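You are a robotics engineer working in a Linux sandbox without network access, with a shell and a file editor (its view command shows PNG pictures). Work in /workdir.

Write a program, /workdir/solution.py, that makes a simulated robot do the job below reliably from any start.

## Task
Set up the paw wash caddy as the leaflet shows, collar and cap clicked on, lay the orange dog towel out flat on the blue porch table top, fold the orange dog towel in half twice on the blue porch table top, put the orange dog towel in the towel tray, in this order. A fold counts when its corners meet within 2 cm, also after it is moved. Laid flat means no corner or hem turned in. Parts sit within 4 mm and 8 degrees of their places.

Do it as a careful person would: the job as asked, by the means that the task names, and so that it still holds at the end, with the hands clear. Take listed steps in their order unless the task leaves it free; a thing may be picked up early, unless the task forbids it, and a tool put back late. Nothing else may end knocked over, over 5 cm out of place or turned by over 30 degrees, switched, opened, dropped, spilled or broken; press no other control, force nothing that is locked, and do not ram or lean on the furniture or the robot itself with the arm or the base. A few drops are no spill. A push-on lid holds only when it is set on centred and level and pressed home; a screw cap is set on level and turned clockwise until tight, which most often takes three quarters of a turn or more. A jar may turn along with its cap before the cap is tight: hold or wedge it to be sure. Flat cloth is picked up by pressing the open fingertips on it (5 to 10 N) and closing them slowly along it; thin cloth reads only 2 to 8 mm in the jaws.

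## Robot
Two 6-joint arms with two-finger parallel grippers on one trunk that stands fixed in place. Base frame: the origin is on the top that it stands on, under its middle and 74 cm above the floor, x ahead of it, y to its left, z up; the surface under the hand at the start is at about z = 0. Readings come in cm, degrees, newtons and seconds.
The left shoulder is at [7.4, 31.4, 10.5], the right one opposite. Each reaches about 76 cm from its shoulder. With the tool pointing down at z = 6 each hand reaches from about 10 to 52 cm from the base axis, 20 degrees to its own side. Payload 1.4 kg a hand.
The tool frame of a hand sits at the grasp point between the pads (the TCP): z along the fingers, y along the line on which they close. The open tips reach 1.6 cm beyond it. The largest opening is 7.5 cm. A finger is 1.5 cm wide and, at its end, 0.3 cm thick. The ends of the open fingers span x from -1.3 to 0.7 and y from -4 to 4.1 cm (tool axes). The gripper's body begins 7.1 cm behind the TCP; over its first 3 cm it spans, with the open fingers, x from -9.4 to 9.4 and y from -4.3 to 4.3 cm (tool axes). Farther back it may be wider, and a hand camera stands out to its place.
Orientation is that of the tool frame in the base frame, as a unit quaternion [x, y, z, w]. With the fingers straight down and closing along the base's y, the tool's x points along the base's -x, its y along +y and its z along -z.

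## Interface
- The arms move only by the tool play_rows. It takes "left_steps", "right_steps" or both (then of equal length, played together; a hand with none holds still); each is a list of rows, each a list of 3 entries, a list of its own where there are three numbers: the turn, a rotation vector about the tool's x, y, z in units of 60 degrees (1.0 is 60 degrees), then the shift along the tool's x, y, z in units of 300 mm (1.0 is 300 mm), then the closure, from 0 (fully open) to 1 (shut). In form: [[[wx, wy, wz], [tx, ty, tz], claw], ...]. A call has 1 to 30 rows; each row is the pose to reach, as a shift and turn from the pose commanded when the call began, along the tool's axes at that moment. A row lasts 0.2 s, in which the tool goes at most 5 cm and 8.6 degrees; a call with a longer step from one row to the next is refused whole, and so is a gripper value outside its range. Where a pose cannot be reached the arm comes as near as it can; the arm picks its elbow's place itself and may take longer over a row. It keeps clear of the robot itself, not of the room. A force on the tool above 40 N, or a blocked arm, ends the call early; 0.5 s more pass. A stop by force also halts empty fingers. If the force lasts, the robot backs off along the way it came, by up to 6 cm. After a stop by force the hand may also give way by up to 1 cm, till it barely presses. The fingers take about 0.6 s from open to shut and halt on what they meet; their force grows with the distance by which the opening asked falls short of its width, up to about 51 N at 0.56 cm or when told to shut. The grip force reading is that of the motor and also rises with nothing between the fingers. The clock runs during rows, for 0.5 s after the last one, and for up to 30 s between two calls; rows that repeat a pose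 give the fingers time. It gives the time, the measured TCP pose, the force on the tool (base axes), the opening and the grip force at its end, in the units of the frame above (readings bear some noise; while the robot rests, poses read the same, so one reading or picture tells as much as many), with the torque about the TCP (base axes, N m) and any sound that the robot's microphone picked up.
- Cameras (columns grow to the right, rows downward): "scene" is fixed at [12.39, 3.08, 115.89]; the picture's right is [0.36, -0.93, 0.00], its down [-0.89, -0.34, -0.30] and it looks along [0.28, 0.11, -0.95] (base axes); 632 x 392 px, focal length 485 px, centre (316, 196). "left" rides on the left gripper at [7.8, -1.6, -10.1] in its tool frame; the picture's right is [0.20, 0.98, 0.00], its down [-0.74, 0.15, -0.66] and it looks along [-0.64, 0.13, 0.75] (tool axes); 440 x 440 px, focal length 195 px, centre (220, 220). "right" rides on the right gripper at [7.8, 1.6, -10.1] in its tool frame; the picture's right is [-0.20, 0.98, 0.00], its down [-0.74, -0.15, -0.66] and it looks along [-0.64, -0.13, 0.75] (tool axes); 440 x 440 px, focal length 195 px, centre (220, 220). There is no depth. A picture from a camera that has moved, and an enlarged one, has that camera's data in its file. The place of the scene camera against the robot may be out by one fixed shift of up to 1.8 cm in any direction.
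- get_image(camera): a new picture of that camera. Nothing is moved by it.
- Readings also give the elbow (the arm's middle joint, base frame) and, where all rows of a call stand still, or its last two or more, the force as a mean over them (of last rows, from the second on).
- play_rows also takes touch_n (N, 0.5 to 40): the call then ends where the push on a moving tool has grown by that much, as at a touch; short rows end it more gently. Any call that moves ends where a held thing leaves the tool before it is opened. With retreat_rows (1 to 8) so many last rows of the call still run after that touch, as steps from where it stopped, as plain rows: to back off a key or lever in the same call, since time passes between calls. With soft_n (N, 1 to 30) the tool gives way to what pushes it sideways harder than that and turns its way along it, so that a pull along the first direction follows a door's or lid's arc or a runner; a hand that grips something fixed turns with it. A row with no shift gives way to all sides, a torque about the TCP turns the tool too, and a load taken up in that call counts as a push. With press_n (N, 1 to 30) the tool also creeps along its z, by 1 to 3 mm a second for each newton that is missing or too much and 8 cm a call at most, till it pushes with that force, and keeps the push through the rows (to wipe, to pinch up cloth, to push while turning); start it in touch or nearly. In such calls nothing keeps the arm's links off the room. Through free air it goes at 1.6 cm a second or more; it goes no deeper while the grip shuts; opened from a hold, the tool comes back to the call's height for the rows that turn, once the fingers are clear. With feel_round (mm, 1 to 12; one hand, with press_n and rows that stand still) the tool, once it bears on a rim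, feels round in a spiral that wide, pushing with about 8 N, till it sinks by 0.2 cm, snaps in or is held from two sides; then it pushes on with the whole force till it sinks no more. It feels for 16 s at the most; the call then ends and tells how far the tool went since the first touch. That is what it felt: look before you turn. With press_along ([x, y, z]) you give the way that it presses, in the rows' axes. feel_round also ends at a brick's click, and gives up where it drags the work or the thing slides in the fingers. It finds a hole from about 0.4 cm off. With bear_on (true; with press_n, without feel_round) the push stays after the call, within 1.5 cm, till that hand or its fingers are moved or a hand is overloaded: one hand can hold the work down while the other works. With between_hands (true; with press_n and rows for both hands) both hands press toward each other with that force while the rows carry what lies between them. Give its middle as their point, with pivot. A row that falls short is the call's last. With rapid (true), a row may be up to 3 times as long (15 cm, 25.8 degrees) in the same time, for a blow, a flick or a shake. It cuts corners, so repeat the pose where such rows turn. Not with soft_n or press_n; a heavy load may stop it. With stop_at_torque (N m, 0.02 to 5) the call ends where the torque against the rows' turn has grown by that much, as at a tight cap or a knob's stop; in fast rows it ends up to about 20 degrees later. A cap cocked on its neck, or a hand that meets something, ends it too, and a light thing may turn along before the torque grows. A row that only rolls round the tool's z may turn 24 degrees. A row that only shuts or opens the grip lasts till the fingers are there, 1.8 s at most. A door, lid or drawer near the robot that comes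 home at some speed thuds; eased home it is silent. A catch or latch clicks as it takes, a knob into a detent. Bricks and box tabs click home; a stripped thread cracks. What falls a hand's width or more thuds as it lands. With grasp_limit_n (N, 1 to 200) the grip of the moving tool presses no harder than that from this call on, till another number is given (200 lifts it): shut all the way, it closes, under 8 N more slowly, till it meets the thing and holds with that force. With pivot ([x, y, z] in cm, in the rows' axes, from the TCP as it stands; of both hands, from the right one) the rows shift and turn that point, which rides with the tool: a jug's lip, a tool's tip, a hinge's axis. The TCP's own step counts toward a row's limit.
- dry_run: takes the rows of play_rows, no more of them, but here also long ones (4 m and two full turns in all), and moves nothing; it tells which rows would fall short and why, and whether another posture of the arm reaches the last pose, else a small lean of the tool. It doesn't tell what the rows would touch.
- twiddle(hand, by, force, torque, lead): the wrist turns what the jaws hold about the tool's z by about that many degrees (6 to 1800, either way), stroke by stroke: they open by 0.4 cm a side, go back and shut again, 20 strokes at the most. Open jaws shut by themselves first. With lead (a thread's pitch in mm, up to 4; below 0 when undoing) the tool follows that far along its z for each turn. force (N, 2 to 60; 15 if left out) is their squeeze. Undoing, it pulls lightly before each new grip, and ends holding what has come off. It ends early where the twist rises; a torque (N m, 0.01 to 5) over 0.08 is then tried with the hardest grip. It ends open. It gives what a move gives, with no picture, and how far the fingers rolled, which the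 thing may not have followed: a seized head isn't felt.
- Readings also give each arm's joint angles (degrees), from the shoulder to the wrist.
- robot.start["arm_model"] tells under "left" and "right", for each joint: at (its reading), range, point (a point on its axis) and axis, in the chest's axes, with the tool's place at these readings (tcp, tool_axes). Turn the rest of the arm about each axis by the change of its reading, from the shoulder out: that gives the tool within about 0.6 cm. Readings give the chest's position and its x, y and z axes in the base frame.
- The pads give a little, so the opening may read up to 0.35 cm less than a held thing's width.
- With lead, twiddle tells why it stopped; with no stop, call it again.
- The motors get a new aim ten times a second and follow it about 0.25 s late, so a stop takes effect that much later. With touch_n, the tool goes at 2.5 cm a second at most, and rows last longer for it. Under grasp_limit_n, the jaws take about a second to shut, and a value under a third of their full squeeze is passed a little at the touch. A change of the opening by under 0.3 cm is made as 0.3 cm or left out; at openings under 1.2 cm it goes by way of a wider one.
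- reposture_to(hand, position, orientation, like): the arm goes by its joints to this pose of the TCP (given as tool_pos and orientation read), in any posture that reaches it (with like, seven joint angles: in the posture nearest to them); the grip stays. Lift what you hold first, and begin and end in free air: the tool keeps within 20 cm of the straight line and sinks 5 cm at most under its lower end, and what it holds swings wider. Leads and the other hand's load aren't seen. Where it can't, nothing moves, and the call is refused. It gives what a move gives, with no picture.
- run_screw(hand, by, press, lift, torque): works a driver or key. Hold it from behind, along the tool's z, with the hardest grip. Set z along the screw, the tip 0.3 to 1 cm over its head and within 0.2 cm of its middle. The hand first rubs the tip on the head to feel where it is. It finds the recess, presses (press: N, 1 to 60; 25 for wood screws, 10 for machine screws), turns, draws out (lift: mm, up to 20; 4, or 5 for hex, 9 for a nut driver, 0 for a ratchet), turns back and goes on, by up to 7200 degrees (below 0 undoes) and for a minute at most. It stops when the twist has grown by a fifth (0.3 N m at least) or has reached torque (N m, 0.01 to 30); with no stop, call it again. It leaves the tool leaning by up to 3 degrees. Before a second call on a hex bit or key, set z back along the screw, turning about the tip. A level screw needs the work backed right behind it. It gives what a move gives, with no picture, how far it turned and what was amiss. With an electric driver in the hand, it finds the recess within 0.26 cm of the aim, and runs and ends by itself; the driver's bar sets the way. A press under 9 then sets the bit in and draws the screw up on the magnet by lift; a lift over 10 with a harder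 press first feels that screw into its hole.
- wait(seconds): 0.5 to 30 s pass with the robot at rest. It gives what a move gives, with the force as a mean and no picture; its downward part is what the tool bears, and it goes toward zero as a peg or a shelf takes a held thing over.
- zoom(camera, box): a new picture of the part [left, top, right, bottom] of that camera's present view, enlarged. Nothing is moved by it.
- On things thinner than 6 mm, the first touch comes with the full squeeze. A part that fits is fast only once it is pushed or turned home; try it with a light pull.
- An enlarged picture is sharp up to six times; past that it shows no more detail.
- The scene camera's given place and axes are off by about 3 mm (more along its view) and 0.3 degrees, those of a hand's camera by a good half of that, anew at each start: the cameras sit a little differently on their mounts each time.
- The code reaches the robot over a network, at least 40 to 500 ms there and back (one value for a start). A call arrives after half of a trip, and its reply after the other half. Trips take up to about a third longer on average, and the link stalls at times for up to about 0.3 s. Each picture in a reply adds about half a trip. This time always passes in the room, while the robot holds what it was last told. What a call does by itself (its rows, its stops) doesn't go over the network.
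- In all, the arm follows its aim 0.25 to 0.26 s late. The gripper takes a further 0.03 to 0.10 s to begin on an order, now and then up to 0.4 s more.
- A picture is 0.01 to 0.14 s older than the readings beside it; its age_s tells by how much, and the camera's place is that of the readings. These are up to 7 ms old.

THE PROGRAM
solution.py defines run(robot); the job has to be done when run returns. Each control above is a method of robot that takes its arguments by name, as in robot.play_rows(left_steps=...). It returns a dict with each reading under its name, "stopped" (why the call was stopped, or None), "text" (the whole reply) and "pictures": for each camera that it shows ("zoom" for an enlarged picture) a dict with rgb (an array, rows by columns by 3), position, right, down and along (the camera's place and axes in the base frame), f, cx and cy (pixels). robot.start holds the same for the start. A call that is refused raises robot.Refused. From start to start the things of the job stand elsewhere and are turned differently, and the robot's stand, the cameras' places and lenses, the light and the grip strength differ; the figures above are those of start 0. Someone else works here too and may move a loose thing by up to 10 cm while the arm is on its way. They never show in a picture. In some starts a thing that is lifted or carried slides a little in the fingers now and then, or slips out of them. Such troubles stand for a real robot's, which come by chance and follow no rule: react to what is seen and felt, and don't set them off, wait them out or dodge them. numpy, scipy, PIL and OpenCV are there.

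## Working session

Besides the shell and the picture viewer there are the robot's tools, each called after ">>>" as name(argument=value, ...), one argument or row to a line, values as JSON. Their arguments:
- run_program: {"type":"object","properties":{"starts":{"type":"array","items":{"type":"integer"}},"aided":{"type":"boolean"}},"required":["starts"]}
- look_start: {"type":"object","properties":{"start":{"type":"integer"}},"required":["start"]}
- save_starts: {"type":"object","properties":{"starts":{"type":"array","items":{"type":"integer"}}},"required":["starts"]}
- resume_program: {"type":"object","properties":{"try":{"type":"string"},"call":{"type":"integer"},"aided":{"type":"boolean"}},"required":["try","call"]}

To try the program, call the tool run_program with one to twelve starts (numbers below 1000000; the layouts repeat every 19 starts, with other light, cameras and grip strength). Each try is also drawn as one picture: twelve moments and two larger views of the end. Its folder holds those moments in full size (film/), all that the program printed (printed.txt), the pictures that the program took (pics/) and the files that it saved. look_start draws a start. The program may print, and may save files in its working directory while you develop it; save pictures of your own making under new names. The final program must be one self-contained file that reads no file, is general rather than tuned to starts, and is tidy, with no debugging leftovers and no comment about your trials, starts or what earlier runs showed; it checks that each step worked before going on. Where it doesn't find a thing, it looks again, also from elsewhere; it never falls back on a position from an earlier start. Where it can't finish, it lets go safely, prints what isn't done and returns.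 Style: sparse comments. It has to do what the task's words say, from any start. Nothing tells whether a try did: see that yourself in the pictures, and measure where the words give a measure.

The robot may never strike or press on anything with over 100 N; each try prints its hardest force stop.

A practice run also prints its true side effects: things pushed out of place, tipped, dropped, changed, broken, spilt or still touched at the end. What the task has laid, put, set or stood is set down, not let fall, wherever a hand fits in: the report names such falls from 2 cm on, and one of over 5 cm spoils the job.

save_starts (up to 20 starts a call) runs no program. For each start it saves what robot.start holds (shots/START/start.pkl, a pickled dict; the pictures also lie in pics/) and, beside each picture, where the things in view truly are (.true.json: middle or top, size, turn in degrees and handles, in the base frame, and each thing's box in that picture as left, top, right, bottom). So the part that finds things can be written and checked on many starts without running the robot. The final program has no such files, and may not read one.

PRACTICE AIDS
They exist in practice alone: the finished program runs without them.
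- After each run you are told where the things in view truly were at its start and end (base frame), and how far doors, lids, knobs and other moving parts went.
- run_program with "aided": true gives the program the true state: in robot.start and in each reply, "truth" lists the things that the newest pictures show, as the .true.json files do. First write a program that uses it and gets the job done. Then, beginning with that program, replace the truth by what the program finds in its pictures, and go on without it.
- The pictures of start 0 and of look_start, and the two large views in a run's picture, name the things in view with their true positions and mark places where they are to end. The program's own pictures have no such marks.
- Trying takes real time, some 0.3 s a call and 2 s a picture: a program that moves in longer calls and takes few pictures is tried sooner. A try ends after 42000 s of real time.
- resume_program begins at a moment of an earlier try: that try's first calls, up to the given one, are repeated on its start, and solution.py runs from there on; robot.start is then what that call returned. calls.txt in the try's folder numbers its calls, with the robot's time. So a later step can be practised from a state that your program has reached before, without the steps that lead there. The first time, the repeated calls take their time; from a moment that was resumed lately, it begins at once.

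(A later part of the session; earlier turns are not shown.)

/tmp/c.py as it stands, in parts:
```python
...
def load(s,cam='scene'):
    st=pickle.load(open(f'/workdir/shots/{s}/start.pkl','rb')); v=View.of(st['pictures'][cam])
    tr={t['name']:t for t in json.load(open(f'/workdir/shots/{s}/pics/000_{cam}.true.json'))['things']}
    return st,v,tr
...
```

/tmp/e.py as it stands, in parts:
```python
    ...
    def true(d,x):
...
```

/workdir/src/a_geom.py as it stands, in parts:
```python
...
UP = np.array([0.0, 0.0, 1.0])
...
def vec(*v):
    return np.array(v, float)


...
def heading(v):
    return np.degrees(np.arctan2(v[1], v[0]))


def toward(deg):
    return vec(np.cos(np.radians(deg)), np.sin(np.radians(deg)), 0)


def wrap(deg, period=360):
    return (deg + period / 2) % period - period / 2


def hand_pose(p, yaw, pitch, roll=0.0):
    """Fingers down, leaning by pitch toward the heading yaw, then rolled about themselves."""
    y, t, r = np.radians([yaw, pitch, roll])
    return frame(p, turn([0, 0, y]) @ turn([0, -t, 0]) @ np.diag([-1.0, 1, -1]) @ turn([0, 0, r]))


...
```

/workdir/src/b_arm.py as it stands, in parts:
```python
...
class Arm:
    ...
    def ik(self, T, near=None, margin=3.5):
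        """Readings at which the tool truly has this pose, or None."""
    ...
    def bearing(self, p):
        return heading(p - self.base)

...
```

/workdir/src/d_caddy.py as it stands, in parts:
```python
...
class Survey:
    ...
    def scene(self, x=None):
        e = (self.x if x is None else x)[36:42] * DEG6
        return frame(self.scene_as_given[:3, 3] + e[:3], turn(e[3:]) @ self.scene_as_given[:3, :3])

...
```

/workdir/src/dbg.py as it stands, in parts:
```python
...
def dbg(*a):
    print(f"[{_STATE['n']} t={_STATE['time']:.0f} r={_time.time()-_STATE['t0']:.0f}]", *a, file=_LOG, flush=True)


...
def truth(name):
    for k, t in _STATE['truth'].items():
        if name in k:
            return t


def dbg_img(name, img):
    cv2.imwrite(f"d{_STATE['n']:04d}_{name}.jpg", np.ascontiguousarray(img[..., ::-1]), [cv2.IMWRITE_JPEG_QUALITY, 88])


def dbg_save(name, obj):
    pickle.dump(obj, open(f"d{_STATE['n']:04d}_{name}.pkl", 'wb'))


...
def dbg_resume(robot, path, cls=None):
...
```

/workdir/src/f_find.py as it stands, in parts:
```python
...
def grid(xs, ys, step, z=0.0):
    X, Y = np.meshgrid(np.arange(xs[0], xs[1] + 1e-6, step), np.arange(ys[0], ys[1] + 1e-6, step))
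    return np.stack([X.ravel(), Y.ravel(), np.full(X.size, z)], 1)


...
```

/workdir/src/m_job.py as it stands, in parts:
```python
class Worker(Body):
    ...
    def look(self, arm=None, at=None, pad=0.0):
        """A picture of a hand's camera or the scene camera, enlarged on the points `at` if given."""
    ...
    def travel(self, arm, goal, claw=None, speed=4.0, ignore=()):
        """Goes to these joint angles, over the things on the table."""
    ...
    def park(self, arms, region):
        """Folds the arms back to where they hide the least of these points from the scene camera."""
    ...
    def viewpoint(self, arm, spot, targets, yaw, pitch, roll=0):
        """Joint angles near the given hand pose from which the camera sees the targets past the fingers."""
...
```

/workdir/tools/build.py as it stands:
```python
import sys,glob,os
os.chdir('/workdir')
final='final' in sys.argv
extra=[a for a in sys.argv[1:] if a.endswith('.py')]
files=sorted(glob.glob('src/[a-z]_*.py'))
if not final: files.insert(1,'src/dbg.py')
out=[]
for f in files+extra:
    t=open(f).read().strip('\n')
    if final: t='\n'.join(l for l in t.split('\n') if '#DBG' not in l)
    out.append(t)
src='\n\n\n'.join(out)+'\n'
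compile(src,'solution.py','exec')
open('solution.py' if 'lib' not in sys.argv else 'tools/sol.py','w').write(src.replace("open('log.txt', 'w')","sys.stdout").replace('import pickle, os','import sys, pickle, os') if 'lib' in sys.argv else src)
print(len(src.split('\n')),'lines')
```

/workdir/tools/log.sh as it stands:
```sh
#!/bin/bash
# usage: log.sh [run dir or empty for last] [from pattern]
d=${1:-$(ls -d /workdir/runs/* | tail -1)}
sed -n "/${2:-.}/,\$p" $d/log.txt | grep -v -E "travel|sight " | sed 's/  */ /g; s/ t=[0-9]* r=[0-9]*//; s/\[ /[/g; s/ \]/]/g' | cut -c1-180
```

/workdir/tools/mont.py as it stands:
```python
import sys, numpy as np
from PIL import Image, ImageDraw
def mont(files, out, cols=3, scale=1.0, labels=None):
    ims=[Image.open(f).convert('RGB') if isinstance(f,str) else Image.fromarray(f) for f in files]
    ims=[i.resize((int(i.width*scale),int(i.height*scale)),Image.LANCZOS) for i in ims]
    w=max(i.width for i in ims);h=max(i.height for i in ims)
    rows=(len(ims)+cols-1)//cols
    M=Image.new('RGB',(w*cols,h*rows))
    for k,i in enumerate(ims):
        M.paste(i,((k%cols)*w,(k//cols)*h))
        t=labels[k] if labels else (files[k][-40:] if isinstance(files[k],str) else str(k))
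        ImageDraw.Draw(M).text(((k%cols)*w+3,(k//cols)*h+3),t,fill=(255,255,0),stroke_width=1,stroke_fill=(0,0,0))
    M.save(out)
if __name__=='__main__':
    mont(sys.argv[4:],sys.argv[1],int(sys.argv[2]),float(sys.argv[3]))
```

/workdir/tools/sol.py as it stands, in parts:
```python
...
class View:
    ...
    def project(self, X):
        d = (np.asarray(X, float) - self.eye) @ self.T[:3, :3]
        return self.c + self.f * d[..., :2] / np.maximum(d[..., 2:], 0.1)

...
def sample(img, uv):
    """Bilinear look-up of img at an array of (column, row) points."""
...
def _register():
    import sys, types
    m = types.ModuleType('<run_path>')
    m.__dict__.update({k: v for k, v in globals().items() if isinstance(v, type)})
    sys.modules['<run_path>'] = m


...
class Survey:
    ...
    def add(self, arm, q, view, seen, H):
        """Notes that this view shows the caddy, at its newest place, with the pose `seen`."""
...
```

```bash
cd /workdir && cat src/n_fit.py; ls runs; ls runs/014_start2 | head -50
```

```text
# For each part: what it goes on, the height of its foot there, and the height at which it enters.
SEATS = {'washer': (None, CADDY_FLOOR, CADDY_TOP), 'liner': ('washer', 0.3, 8.2), 'collar': ('washer', 6.85, 8.2),
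         'soap': (None, CADDY_FLOOR, CADDY_TOP), 'brush': (None, CADDY_FLOOR, CADDY_TOP),
         'balm': (None, CADDY_FLOOR, CADDY_TOP), 'cap': ('balm', 5.8, 7.5)}
LIDS = ('collar', 'cap')
SQUEEZE = {'liner': 11, 'cap': 30}
LEAN = {'collar': 8.0, 'cap': 5.0}


class Fitter(Worker):
    """Puts the caddy's parts together with the left hand."""

    def __init__(self, robot):
        super().__init__(robot)
        self.places = {}
        self.held = None
        self.squash = 0.0

    def note(self, name, T):
        part = PARTS[name]
        self.places[name] = T
        self.posts[name] = (T[0, 3], T[1, 3], part.radius, T[2, 3] + part.height)

    def forget(self, name):
        self.places.pop(name, None)
        self.posts.pop(name, None)

    def loose(self):
        return [name for name in PARTS if name not in self.filled and not (self.held and self.held[0] == name)]

    def hold(self, name, grip):
        self.held = name and (name, grip)
        self.load[self.left] = PARTS[name].balls(grip) if name else NOTHING

    def mask(self, *but):
        """A test for points hidden by the robot, the caddy or parts other than these."""
        balls = join(*[b for arm in self.arms for b in (self.hand(arm, loaded=False), arm.links())])
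        others = {name: T for name, T in self.places.items() if name not in but}
        if self.held and self.held[0] not in but:
            others[self.held[0]] = self.left.pose() @ self.held[1]

        def test(view, X):
            out = hidden(view, X, balls)
            for name, T in others.items():
                if np.linalg.norm(T[:2, 3] - X[:, :2].mean(0)) < 25:
                    out |= PARTS[name].covers(T, view.eye, X, 0.15)
            way = view.eye - X
            at = apply(inv(self.caddy), X + way * ((CADDY_TOP - X[:, 2]) / way[:, 2])[:, None])
            return out | (X[:, 2] < CADDY_TOP + 0.1) & (np.abs(at[:, :2]).max(1) < CADDY_SIDE / 2 + 0.3)
        return test

    @staticmethod
    def ends(name, T):
        return apply(T, [(0, 0, 0), (0, 0, PARTS[name].height)])

    def overview(self):
        return [self.evidence(None, grid((20, 58), (y - 19, y + 19), 19, 5.0), 2) for y in (14, 48)]

    def scan(self):
        """Finds every loose part, with the scene camera and the left hand's camera."""
        arm = self.left
        for attempt in range(3):
            self.posts['unknown'] = PARTS_BLANKET
            views = []
            for bearing, radius in ((-32, 30), (0, 27), (35, 30), (0, 40)):
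                bearing += (0, 14, -14)[attempt]
                self.travel(arm, arm.ik(hand_pose(arm.base + radius * toward(bearing) + 23 * UP, bearing, 30)))
                views.append(self.evidence(arm))
            self.park([arm], PARTS_AREA)
            views += self.overview()
            for name in self.filled:
                for e in views:
                    e.explain(PARTS[name], self.places[name])
            spots = grid((18, 62), (-12, 72), 0.6)
            spots = spots[np.abs(apply(inv(self.caddy), spots)[:, :2]).max(1) > CADDY_SIDE / 2 + 0.5]
            missing = []
            for name in self.loose():
                self.forget(name)
                spot, score = search_standing(views, PARTS[name], spots)
                dbg('scan', name, spot, round(score, 2))  #DBG
                if score < 0.55 - 0.04 * attempt:
                    missing.append(name)
                    continue
                self.note(name, upright(spot))
                for e in views:
                    e.explain(PARTS[name], self.places[name])
            self.posts['towel'] = carve(views, 'towel', (20, 64), (-26, 30), 8)
            self.posts['caddy'] = np.c_[apply(self.caddy, grid((-6, 6), (-6, 6), 2))[:, :2], [(1.8, CADDY_TOP)] * 49]
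            if not missing:
                del self.posts['unknown']
                return
        raise Failed('not found: ' + ', '.join(missing))

    def seat(self, name):
        """Where a part's foot is to end, and the height at which it enters."""
        base, depth, rim = SEATS[name]
        if base is None:
            return apply(self.caddy, HOLES[name][:2] + (depth,)), rim
        return apply(self.places[base], depth * UP), self.places[base][2, 3] + rim

    @staticmethod
    def span(name):
        return min(OPEN, 2 * PARTS[name].radius + 1.8)

    @staticmethod
    def stance(foot, yaw, lean=0.0):
        """The pose of a part that faces along yaw, with its foot swung ahead by lean."""
        return frame(foot, turn([0, 0, np.radians(yaw)]) @ turn([0, -np.radians(lean), 0]))

    @staticmethod
    def grip_pose(name, pitch):
        """The hand's pose in the axes of the part; the pads' lowest corners come to lie by its axis."""
        part, t = PARTS[name], np.radians(pitch)
        back = 0.8 * (1.6 * np.sin(t) - 0.5 * np.cos(t))
        return hand_pose(vec(-back, 0, part.grip), 0, pitch)

    def grasps(self, name, foot, pitch, lift, ignore, lean=0):
        """Ways for the hand to hold a part that stands at `foot`, best first: (rating, yaw)."""
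        arm, out = self.left, []
        for swing in range(-100, 101, 10):
            yaw = arm.bearing(foot) + swing
            grip = self.grip_pose(name, pitch)
            q = arm.ik(self.stance(foot, yaw) @ grip, margin=6 + 12 * (lean > 0))
            high = None if q is None else arm.ik(self.stance(foot + lift * UP, yaw, lean) @ grip, q, margin=5)
            if high is not None:
                path = [q, (q + high) / 2, high]
                room = self.clear(arm, path, self.span(name), ignore + ['towel'])
                room = min(room, self.clear(arm, path, self.span(name), ignore) + 1.0)
                out.append((min(room, 1.5) - 3 * max(0, 0.5 - room) - 0.006 * abs(swing), yaw))
        return sorted(out, reverse=True)

    def ways_in(self, name, pitch):
        foot, rim = self.seat(name)
        base = [SEATS[name][0], 'liner'] if SEATS[name][0] else []
        return self.grasps(name, foot, pitch, rim - foot[2] + 2.0, [name] + base, LEAN.get(name, -11.0))

    def plan(self, name):
        """The pitch and heading of the hand for taking a part, so that it can also set it in."""
        options = []
        for pitch in (20, 24, 28, 32, 36, 40, 44):
            take = self.grasps(name, self.places[name][:3, 3], pitch, 5, [name])
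            put = self.ways_in(name, pitch)
            if take and put:
                options.append((take[0][0] + put[0][0] - 0.02 * pitch, pitch, take[0][1]))
        if not options:
            raise Failed(f'the {name} is out of reach')
        dbg('plan', name, np.array(max(options)))  #DBG
        return max(options)[1:]

    def sight_part(self, name, reach=0.0):
        """Looks at a part on the table with the hand's camera. Notes its pose and tells if it is there."""
        part, T = PARTS[name], self.places[name]
        e = self.evidence(self.left, self.ends(name, T), part.radius + 1 + reach)
        if reach:
            for other, place in self.places.items():
                if other != name and np.linalg.norm(place[:2, 3] - e.view.eye[:2]) < np.linalg.norm(T[:2, 3] - e.view.eye[:2]):
                    e.explain(PARTS[other], place)
            T = upright(search_standing([e], part, T[:3, 3] + grid((-reach, reach), (-reach, reach), 0.3))[0])
        T, matched, _ = fit_part(e.view, part, T, (1, 1, 0.05, 0, 0, 0), self.mask(name))
        score = rate_all([e], part, np.eye(3), T[None, :3, 3])[0][0]
        dbg('see', name, T[:3, 3] - self.places[name][:3, 3], round(matched, 2), round(score, 2))  #DBG
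        dbg_part('see_' + name, e.view, [(part, T)])  #DBG
        if matched < 0.45 or score < 0.25:
            return False
        self.note(name, T)
        return True

    def sight_held(self, e=None):
        """Fits the held part anew, as it may have slid or swung in the fingers. Tells if it is still held."""
        arm, (name, grip) = self.left, self.held
        part, T = PARTS[name], arm.pose() @ grip
        if arm.opening < part.width - 1.0:
            return False
        e = e or self.evidence(arm, self.ends(name, T), part.radius + 2)
        centre, guesses = apply(T, part.grip * UP), []
        slides = grid((-1.5, 1.5), (-2.4, 2.4), 0.3)[:, [0, 2, 1]]
        for swing in range(-42, 43, 3):
            R = T[:3, :3] @ turn([0, np.radians(swing), 0])
            spots = centre + (slides - part.grip * UP) @ R.T
            score = rate_all([e], part, R, spots)[0] - 0.01 * np.linalg.norm(slides, axis=1) - 0.001 * abs(swing)
            guesses.append((score.max(), frame(spots[score.argmax()], R)))
        mask, slid = self.mask(name), max(guesses, key=lambda g: g[0])[1]
        fits = [fit_part(e.view, part, G, (play, 0.03, play, 0.3, 3, 0), mask, 0.5, self.squash)
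                for G, play in ((T, 0.03), (T, 0.4), (slid, 0.4))]
        now = fits[np.argmax([f[1] for f in fits] - vec(0, 0.06, 0.08))][0]
        D = inv(T) @ now  #DBG
        dbg('held', name, D[:3, 3], tilt(D), np.array([f[1] for f in fits]), 'true', dbg_off(self, name, now))  #DBG
        dbg_part('held_' + name, e.view, [(part, now)])  #DBG
        self.hold(name, inv(arm.pose()) @ now)
        return True

    def take(self, name):
        """Takes a standing part and lifts it. Tells if that worked."""
        arm, part = self.left, PARTS[name]
        pitch, yaw = self.plan(name)

        def grasp(above=0.0):
            return self.stance(self.places[name][:3, 3] * [1, 1, 0] + above * UP, yaw) @ self.grip_pose(name, pitch)

        above = min(5.0, part.height - part.grip + 3.2)
        self.travel(arm, arm.ik(grasp(above), margin=2), 1 - self.span(name) / OPEN)
        if not self.sight_part(name, 1.5):
            return False
        self.move(arm, grasp(above), grasp(1.0), speed=1.5)
        for attempt in range(3):
            self.arrive(arm, grasp(), UP)
            if not self.sight_part(name):
                return False
            off = apply(inv(grasp()), arm.pose()[:3, 3])
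            dbg('at grasp', off, gap(arm.pose(), grasp())[1])  #DBG
            if abs(off[1]) < 0.2 and np.linalg.norm(off) < 0.35:
                break
        self.grip(arm, 0, 1, grasp_limit_n=SQUEEZE.get(name, 40))
        dbg('grip', arm.opening, part.width, _STATE['reply']['left_gripper_force'])  #DBG
        if abs(arm.opening - part.width) > 0.9:
            return False
        T = self.stance(self.places[name][:3, 3], yaw)
        view = self.look(arm, self.ends(name, T), part.radius + 1)
        T, matched, self.squash = fit_part(view, part, T, (0.5, 0.5, 0.06, 0.7, 0.7, 4 if name in SQUEEZE else 1), self.mask(name))
        dbg('gripped', T[:3, 3] - self.places[name][:3, 3], tilt(T), round(matched, 2), round(self.squash, 1), dbg_off(self, name, T))  #DBG
        dbg_part('gripped_' + name, view, [(part, T)])  #DBG
        self.hold(name, inv(arm.pose()) @ T)
        self.forget(name)
        self.move(arm, shifted(arm.pose(), 3 * UP), speed=1.5)
        return self.sight_held()

    def aim_at(self, name):
        """One look at the held part and its seat. Gives the seat as the hand's camera has it."""
        arm, base = self.left, SEATS[name][0]
        foot, rim = self.seat(name)
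        T = arm.pose() @ self.held[1]
        if not self.sight_held():
            raise Failed(f'the {name} slipped out of the fingers')
        if base is None:
            view = self.look(arm, self.caddy_points(), 1)
            blockers = join(self.robot_balls(), *[PARTS[n].balls(T) for n, T in self.places.items()])
            C, _, matched = fit_caddy(view, self.caddy, blockers, self.filled, spread=(0.6, 0.6, 0.3, 0.5, 0.5, 1))
            seen = apply(C, HOLES[name][:2] + (CADDY_TOP,))
            dbg_part('caddy', view, [(None, C)])  #DBG
        else:
            view = self.look(arm, self.ends(base, self.places[base]), PARTS[base].radius + 1)
            B, matched, _ = fit_part(view, PARTS[base], self.places[base], (0.5, 0.5, 0.1, 0.3, 0.3, 0), self.mask(base))
            seen = apply(B, SEATS[name][2] * UP)
            dbg_part('base', view, [(PARTS[base], B)])  #DBG
        dbg('seat', seen - [foot[0], foot[1], rim], round(matched, 2))  #DBG
        return seen

    def put(self, name):
        arm, part = self.left, PARTS[name]
        foot, rim = self.seat(name)
        mouth, depth = vec(foot[0], foot[1], rim), rim - foot[2]
        pitch = np.degrees(np.arccos(-self.held[1][2, 2]))
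        yaw = self.ways_in(name, pitch)[0][1]
        ahead = toward(yaw)
        lean = LEAN.get(name, -11.0)

        def tool(height, forward=0.0, lean=0.0):
            """The hand's pose for the part's foot at this height over the mouth, its foot swung ahead by lean."""
            return self.stance(mouth + height * UP + forward * ahead, yaw, lean) @ inv(self.held[1])

        def offset():
            off = (arm.pose() @ self.held[1])[:3, 3] - mouth
            return vec(off @ ahead, off @ np.cross(UP, ahead), off[2])

        dip = part.radius * np.sin(np.radians(abs(lean)))
        start = 1.2 * (name == 'collar') + 0.7 + dip
        self.travel(arm, arm.ik(tool(start + 1.2, -0.15, lean), margin=2))
        mouth = self.aim_at(name)
        for attempt in range(4):
            for _ in range(4):
                self.arrive(arm, tool(start, -0.12, lean), UP)
                mouth = self.aim_at(name)
                dbg('hover', offset(), tilt(arm.pose() @ self.held[1]))  #DBG
                if abs(offset()[0] + 0.12) < 0.15 and abs(offset()[1]) < 0.1:
                    break
            inside = min(1.5, depth - 0.2)
            for poses in ([tool(dip, -0.12, lean), tool(-dip - 0.2, 0.15, lean)], [tool(-inside, 0.1, 0.3 * lean * (name not in LIDS))]):
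                self.move(arm, *poses, speed=0.6)
                dbg('in', offset(), tilt(arm.pose() @ self.held[1]), arm.aim - arm.q)  #DBG
            self.sight_held()
            dbg('entered?', offset(), tilt(arm.pose() @ self.held[1]))  #DBG
            if offset()[2] < -0.55 * inside:
                break
            self.move(arm, shifted(arm.pose(), (start + 0.5 - offset()[2]) * UP), speed=1.0)
        else:
            raise Failed(f'the {name} does not go in')
        low = -depth - 0.2 + 1.3 * (name == 'liner')
        self.move(arm, tool(max(low, -inside - 1)), tool(low), speed=0.8)
        self.sight_held()
        dbg('in', offset(), tilt(arm.pose() @ self.held[1]), 'want', low)  #DBG
        if name in LIDS:
            self.press(tool(-depth), mouth)
            dbg('in', offset(), tilt(arm.pose() @ self.held[1]), 'want', -depth)  #DBG
        T = arm.pose() @ self.held[1]
        self.grip(arm, self.span(name), 3)
        self.hold(None, None)
        self.note(name, upright([T[0, 3], T[1, 3], foot[2]]))
        self.filled.append(name)
        self.move(arm, shifted(arm.pose(), (part.height - part.grip + 3) * UP), speed=1.5)

    def press(self, T, point):
        """Presses straight down at a point, ever harder, till something clicks."""
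        arm = self.left
        self.heard, trim = '', 0
        rest = arm.aim.copy()
        T = arm.pose()
        for force in (4, 8, 12, 16, 20, 24, 28, 32):
            now = arm.pose()
            off = np.r_[(T[:3, 3] - now[:3, 3]) * [1, 1, 0], np.degrees(turn_of(T[:3, :3] @ now[:3, :3].T))]
            trim = trim + 0.5 * np.linalg.solve(arm.jacobian(arm.q, now[:3, 3]), off)
            aim = rest + trim + arm.strain(arm.q, point, -force * UP)
            reply = self.play({arm: self.split(arm, [aim], 1.0)})
            dbg('press', force, arm.pose()[:3, 3] - T[:3, 3], gap(T, arm.pose())[1], arm.force, arm.aim - arm.q, self.heard)  #DBG
            if 'snap' in self.heard or 'click' in self.heard or reply['stopped']:
                break
        self.play({arm: self.split(arm, [arm.q.copy()], 1.5)})
002_start1
003_start1
004_start1
004_start14
004_start16
005_start10
005_start14
006_start1
006_start14
006_start16
007_start14
007_start2
008_start2
009_start2
010_start2
011_start22
011_start23
011_start24
011_start29
011_start31
011_start32
012_start2
013_start2
014_start2
calls.txt
ck_balm_222.pkl
ck_brush_197.pkl
ck_cap_274.pkl
ck_collar_137.pkl
ck_liner_103.pkl
ck_soap_164.pkl
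ck_tookbalm_206.pkl
ck_tookbrush_175.pkl
ck_tookcap_233.pkl
ck_tookcollar_112.pkl
ck_tookliner_81.pkl
ck_tooksoap_148.pkl
d0072_see_liner.jpg
d0075_see_liner.jpg
d0077_see_liner.jpg
d0079_gripped_liner.jpg
d0081_held_liner.jpg
d0083_held_liner.jpg
d0084_base.jpg
d0086_held_liner.jpg
d0087_base.jpg
d0089_held_liner.jpg
d0090_base.jpg
d0092_held_liner.jpg
d0093_base.jpg
d0095_held_liner.jpg
d0096_base.jpg
d0099_held_liner.jpg
d0101_held_liner.jpg
d0105_see_collar.jpg
d0108_see_collar.jpg
d0110_gripped_collar.jpg
d0112_held_collar.jpg
d0114_held_collar.jpg
d0115_base.jpg
d0117_held_collar.jpg
d0118_base.jpg
d0120_held_collar.jpg
d0121_base.jpg
d0124_held_collar.jpg
d0126_held_collar.jpg
d0139_see_soap.jpg
d0142_see_soap.jpg
d0144_see_soap.jpg
d0146_gripped_soap.jpg
d0148_held_soap.jpg
d0150_held_soap.jpg
d0151_caddy.jpg
d0153_held_soap.jpg
```

```bash
cd /workdir && ls shots/2 shots/2/pics && python3 - <<'E'
import json,glob
for s in (0,2,5):
    for f in glob.glob(f'shots/{s}/pics/*scene.true.json'):
        d=json.load(open(f))
        for t in (d if isinstance(d,list) else d.get('things',d)):
            if 'towel' in str(t.get('name')): print(s,t)
E
python3 tools/mont.py v/a.png 2 1.3 start0/pics/000_scene.png shots/2/pics/000_scene.png shots/3/pics/000_scene.png shots/5/pics/000_scene.png
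```

```text
shots/2:
pics
start.pkl

shots/2/pics:
000_left.json
000_left.png
000_left.true.json
000_right.json
000_right.png
000_right.true.json
000_scene.json
000_scene.png
000_scene.true.json
0 {'name': 'orange dog towel', 'centre': [43.2, -6.3, 2.2], 'corners': [[32.2, -20.8, 0.3], [55.0, -4.7, 0.3], [51.8, 2.5, 3.3], [35.9, 0.1, 0.5]], 'top_z': 6.3, 'own_corners': [[46.9, -9.4, 0.3], [55.0, -4.7, 0.3], [47.7, -6.1, 3.4], [32.2, -20.8, 0.3]], 'lies_open': 0.28, 'box': [367, 191, 452, 307]}
0 {'name': 'towel tray', 'centre': [40.0, -35.0, 1.5], 'size': [20.0, 28.0, 3.0], 'yaw': -90.0, 'tilt': 0, 'foot_top_z': [0.0, 3.0], 'box': [460, 226, 548, 367]}
2 {'name': 'orange dog towel', 'centre': [39.3, -4.0, 2.3], 'corners': [[25.8, -17.2, 1.2], [51.3, -1.4, 0.3], [49.6, 2.4, 1.2], [32.7, 2.9, 0.6]], 'top_z': 6.5, 'own_corners': [[42.2, -6.6, 0.4], [51.3, -1.4, 0.3], [44.8, -5.9, 2.0], [25.8, -17.2, 1.2]], 'lies_open': 0.27, 'box': [340, 148, 421, 237]}
2 {'name': 'towel tray', 'centre': [40.0, -35.0, 1.5], 'size': [20.0, 28.0, 3.0], 'yaw': -90.0, 'tilt': 0, 'foot_top_z': [0.0, 3.0], 'box': [443, 137, 520, 237]}
5 {'name': 'orange dog towel', 'centre': [41.3, 0.7, 2.2], 'corners': [[29.4, -13.2, 1.2], [53.6, 2.4, 0.3], [49.6, 9.0, 3.3], [34.6, 7.4, 0.7]], 'top_z': 6.6, 'own_corners': [[44.5, -2.1, 0.6], [53.6, 2.4, 0.3], [45.4, -0.1, 3.0], [29.4, -13.2, 1.2]], 'lies_open': 0.28, 'box': [321, 116, 390, 225]}
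5 {'name': 'towel tray', 'centre': [35.0, -35.0, 1.5], 'size': [20.0, 28.0, 3.0], 'yaw': -90.0, 'tilt': 0, 'foot_top_z': [0.0, 3.0], 'box': [361, 220, 489, 338]}
```

View /workdir/v/a.png

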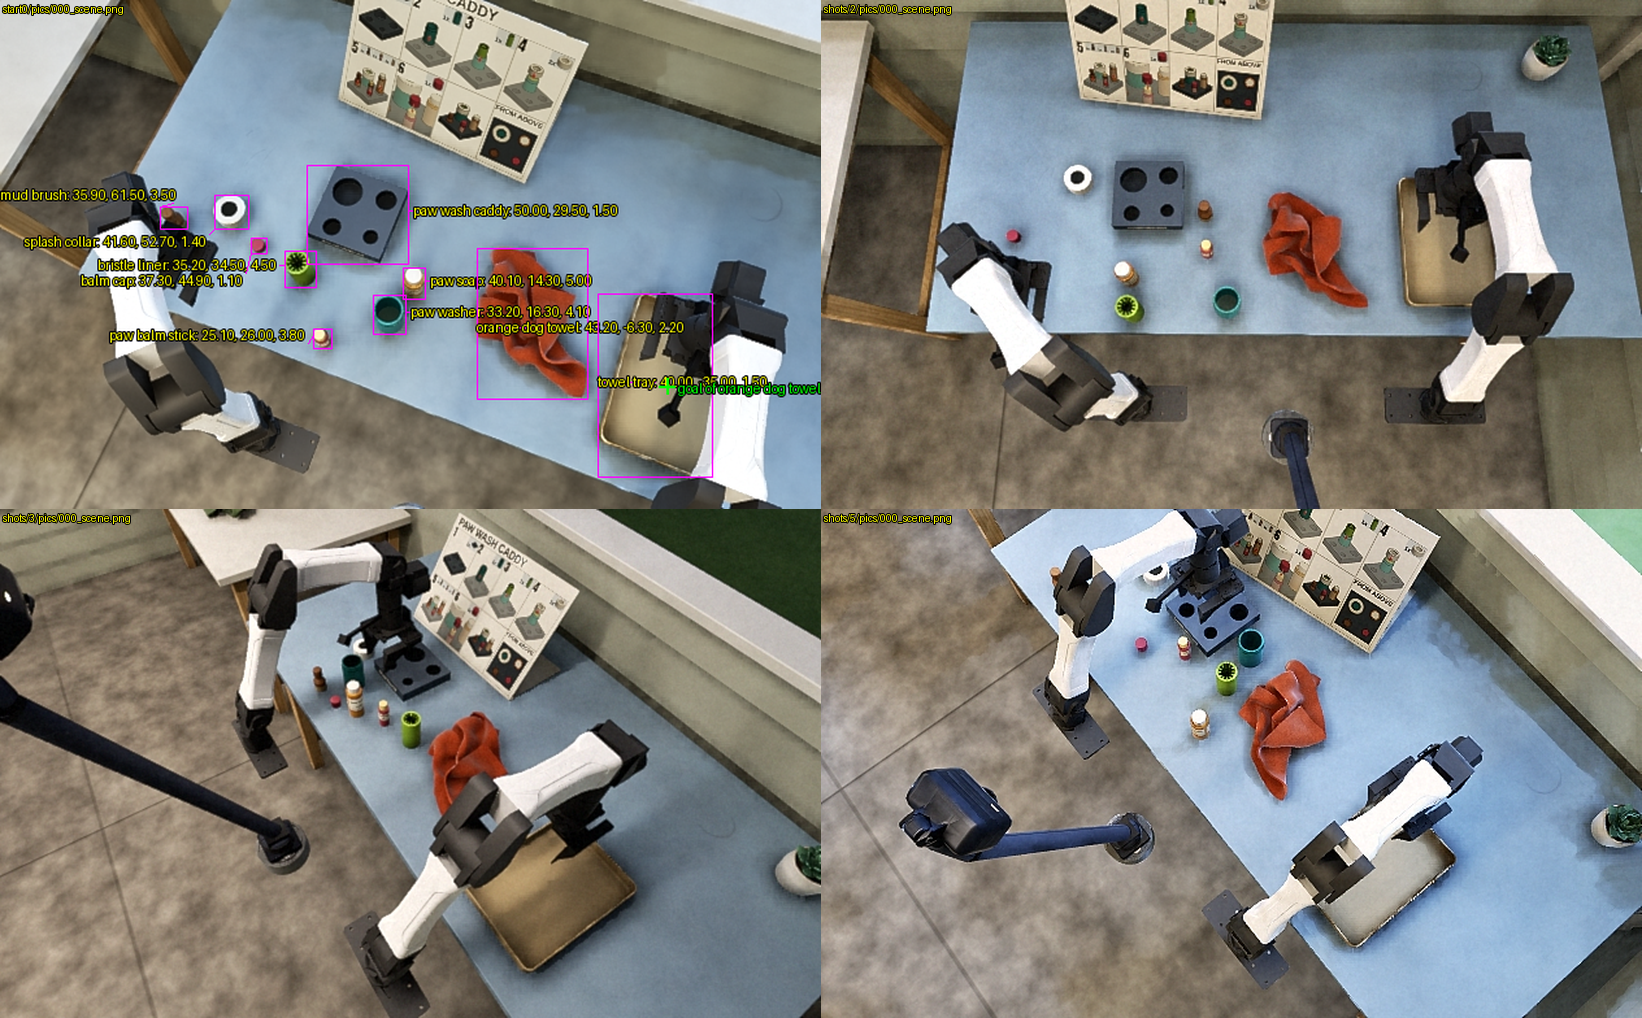

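```bash
cd /workdir && cat > /tmp/exp.py <<'E'
def run(robot):
    w=dbg_resume(robot,'014_start2/ck_cap_274.pkl')
    w.park(w.arms, grid((22,58),(-48,20),6,2.0))
    shots=[]
    def snap(arm,at=None,pad=0,name=''):
        v=w.look(arm,at,pad); dbg_img(name,v.rgb); shots.append((name,None if arm is None else arm.q.copy(),v))
    tray=grid((26,54),(-45,-25),7,3.0)
    snap(None,None,0,'scene'); snap(None,tray,3,'tray'); snap(None,grid((26,54),(-18,10),7,2.0),2,'towel')
    arm=w.right
    w.posts['tray']=np.c_[grid((28,52),(-43,-27),4)[:,:2],[(3,3)]*35]
    for k,(b,r,h,p,roll) in enumerate([(0,32,20,20,0),(5,40,20,28,25),(-15,42,16,22,-30),(35,36,16,12,0),(45,25,16,8,35),(0,21,19,12,-30),(-5,28,26,35,20),(-35,26,17,8,0),(25,46,16,25,-20),(45,46,17,28,10)]):
        spot=arm.base+r*toward(b)+h*UP
        yaw=b+0.5*wrap(heading(tray.mean(0)-spot+12*toward(b))-b)
        q=w.viewpoint(arm,spot,grid((29,51),(-42,-28),7,3.0),yaw,p,roll)
        if q is None: dbg('none',k); continue
        w.travel(arm,q); snap(arm,None,0,'r%d'%k)
    for k,(x,y,h) in enumerate([(36,-8,16),(30,-15,10)]):
        p=vec(x,y,h); w.travel(arm,arm.ik(hand_pose(p,arm.bearing(p),20))); snap(arm,None,0,'t%d'%k)
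    dbg_save('shots',shots); dbg(truth('dog towel'))
E
python3 tools/build.py /tmp/exp.py
```

```text
1466 lines
```

>>> resume_program(
  try="014_start2",
  call=274,
  aided=true,
)

```text
start 2: the program ran to its end; ended at 411 s after 17 calls; force stops 0; side effects: none; picture: runs/015_start2/film.png
truly, at the start (base frame, cm): paw washer middle [25.9, 12.1, 4.1], turned 2.0 degrees; paw soap middle [31.5, 32.7, 5.0], turned 131.0 degrees; paw balm stick middle [37.3, 16.5, 3.8], turned 30.0 degrees; mud brush middle [45.9, 17.1, 3.5], turned 145.0 degrees; bristle liner middle [24.3, 31.6, 4.5], turned 85.0 degrees; splash collar middle [53.5, 45.2, 1.4], turned 125.0 degrees; balm cap middle [40.5, 58.3, 1.1], turned -74.0 degrees; orange dog towel middle [39.3, -4.0, 2.3], its own corners [[42.2, -6.6, 0.4], [51.3, -1.4, 0.3], [44.8, -5.9, 2.0], [25.8, -17.2, 1.2]], 27% lying open; blue porch table top top [57.5, 0.0, 0.0], turned -180.0 degrees; tray top [40.0, -35.0, 0.4], turned -90.0 degrees; towel tray middle [40.0, -35.0, 1.5], turned -90.0 degrees; paw wash caddy middle [50.0, 29.5, 1.5], turned -90.0 degrees
truly, at the end (base frame, cm): paw washer middle [53.1, 32.8, 4.6], turned 42.0 degrees; paw soap middle [54.1, 25.2, 5.5], turned 119.0 degrees; paw balm stick middle [46.1, 25.2, 4.3], turned 47.0 degrees; mud brush middle [45.4, 33.0, 4.0], turned 167.0 degrees; bristle liner middle [53.0, 32.8, 5.4], turned 48.0 degrees; splash collar middle [53.1, 32.8, 8.9], turned 110.0 degrees; balm cap middle [46.1, 25.2, 7.5], turned -120.0 degrees; orange dog towel middle [39.3, -4.0, 2.3], its own corners [[42.2, -6.6, 0.4], [51.3, -1.4, 0.3], [44.8, -5.9, 2.0], [25.8, -17.2, 1.2]], 27% lying open; blue porch table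 top top [57.5, 0.0, 0.0], turned -180.0 degrees; tray top [40.0, -35.0, 0.4], turned -90.0 degrees; towel tray middle [40.0, -35.0, 1.5], turned -90.0 degrees; paw wash caddy middle [50.0, 29.5, 1.5], turned -90.0 degrees
```

```bash
cd /workdir && tools/log.sh; R=runs/015_start2; ls $R; python3 tools/mont.py v/a.png 2 1.3 $R/*tray.jpg $R/*towel.jpg $R/*_t0.jpg $R/*_t1.jpg;  python3 tools/mont.py v/b.png 4 0.8 $R/*_r?.jpg
```

```text
[279] none 0
[279] none 1
[279] none 2
[285] none 6
[287] none 8
[287] none 9
[291] {'name': 'orange dog towel', 'centre': [39.3, -4.0, 2.3], 'corners': [[25.8, -17.2, 1.2], [51.3, -1.4, 0.3], [49.6, 2.4, 1.2], [32.7, 2.9, 0.6]], 'top_z': 6.5, 'own_corners':
calls.txt
d0277_scene.jpg
d0278_tray.jpg
d0279_towel.jpg
d0281_r3.jpg
d0283_r4.jpg
d0285_r5.jpg
d0287_r7.jpg
d0289_t0.jpg
d0291_shots.pkl
d0291_t1.jpg
film
film.png
log.txt
pics
printed.txt
solution.py
```

View /workdir/v/a.png

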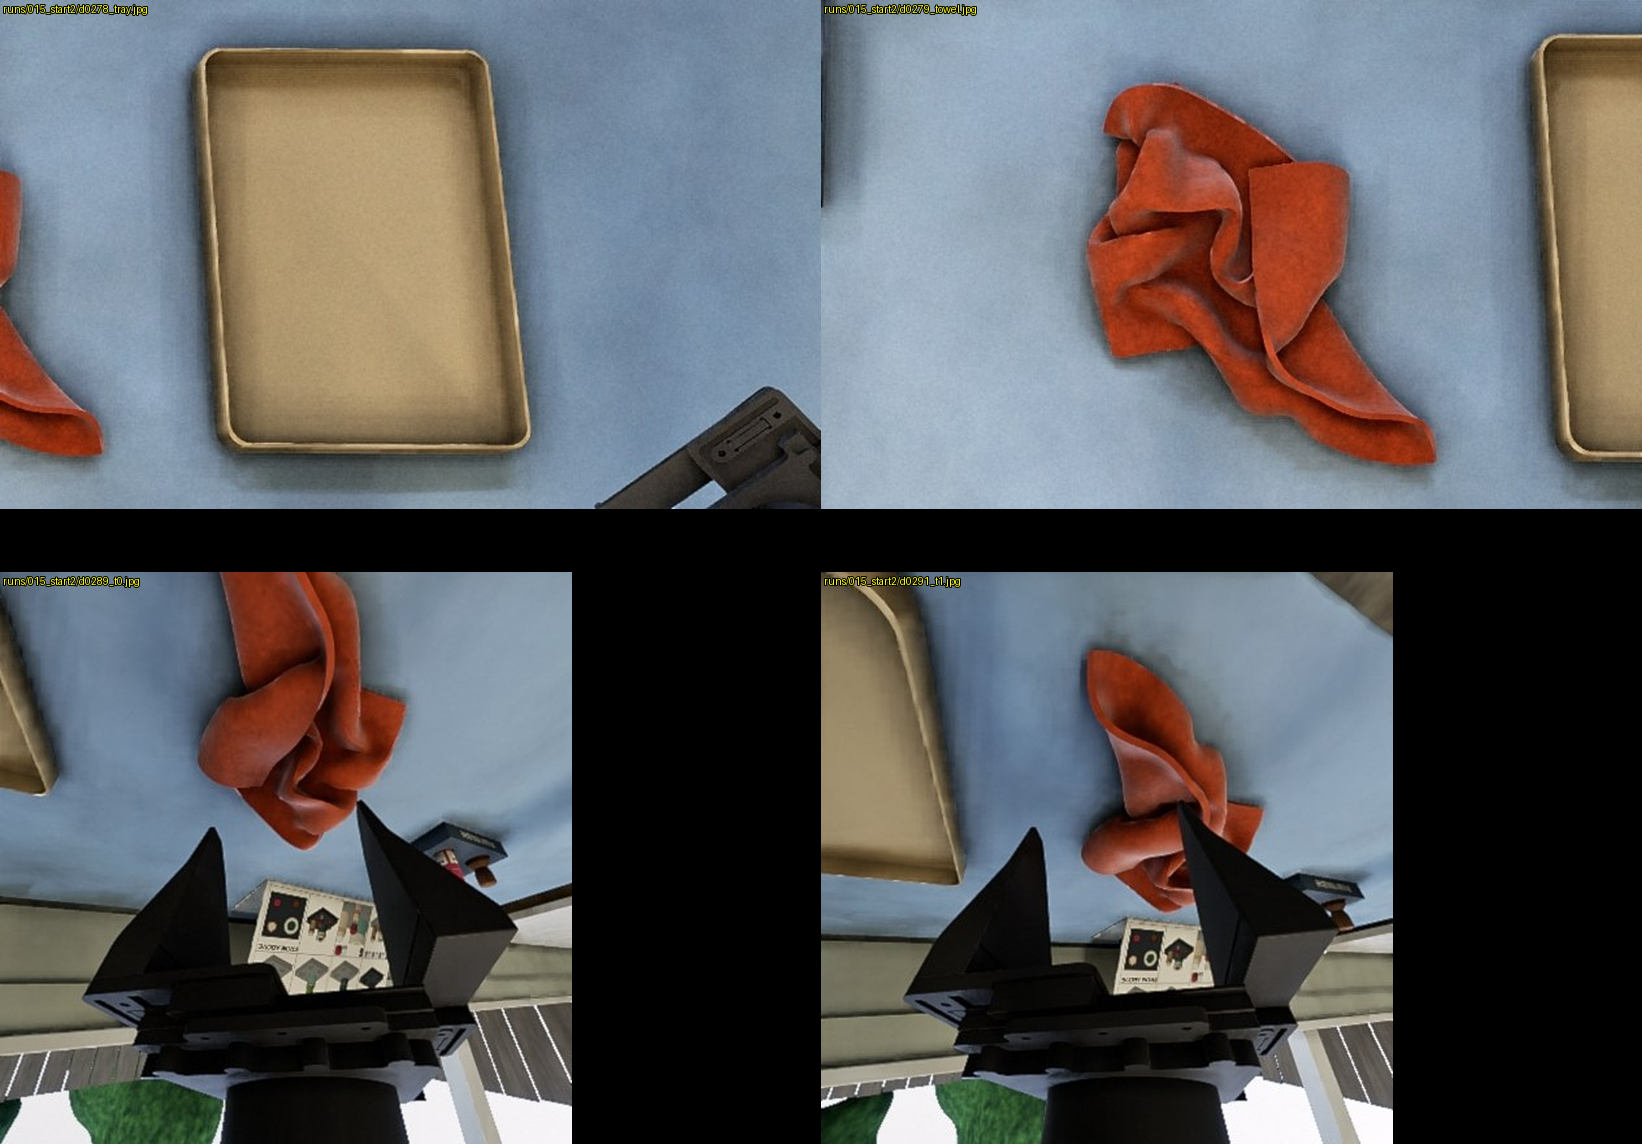

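View /workdir/v/b.png

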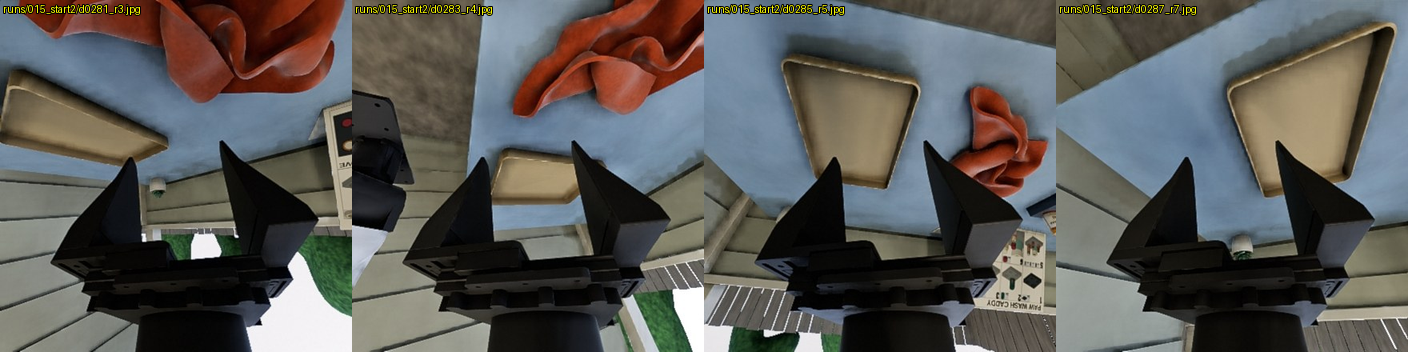

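```bash
cd /workdir && python3 tools/build.py lib && python3 - <<'E'
import json,glob,sys,pickle
sys.path.insert(0,'tools')
import sol
from sol import *
S=set()
for s in range(19):
    for f in glob.glob(f'shots/{s}/pics/*scene.true.json'):
        d=json.load(open(f))
        for t in (d if isinstance(d,list) else d.get('things',d)):
            if t.get('name')=='towel tray': S.add((tuple(t['centre']),tuple(t['size']),t['yaw']))
print(S)
sol._register()
shots=pickle.load(open('runs/015_start2/d0291_shots.pkl','rb'))
v=shots[1][2]; print(v.eye)
def ortho(v,z,x0,x1,y0,y1,ppc):
    X,Y=np.meshgrid(np.arange(x1,x0,-1/ppc),np.arange(y1,y0,-1/ppc),indexing='ij')
    return sample(v.rgb,v.project(np.stack([X,Y,0*X+z],-1)))
ims=[]
for z in (3,0):
    im=ortho(v,z,23,57,-48,-22,25).copy()
    cv2.rectangle(im,(75,75),(75+500,75+700),(255,0,0),1)
    ims.append(im)
cv2.imwrite('v/a.png',np.hstack(ims)[...,::-1])
E
```

```text
1445 lines
{((40.0, -35.0, 1.5), (20.0, 28.0, 3.0), -90.0), ((35.0, -35.0, 1.5), (20.0, 28.0, 3.0), -90.0)}
[  8.74  11.6  113.99]
```

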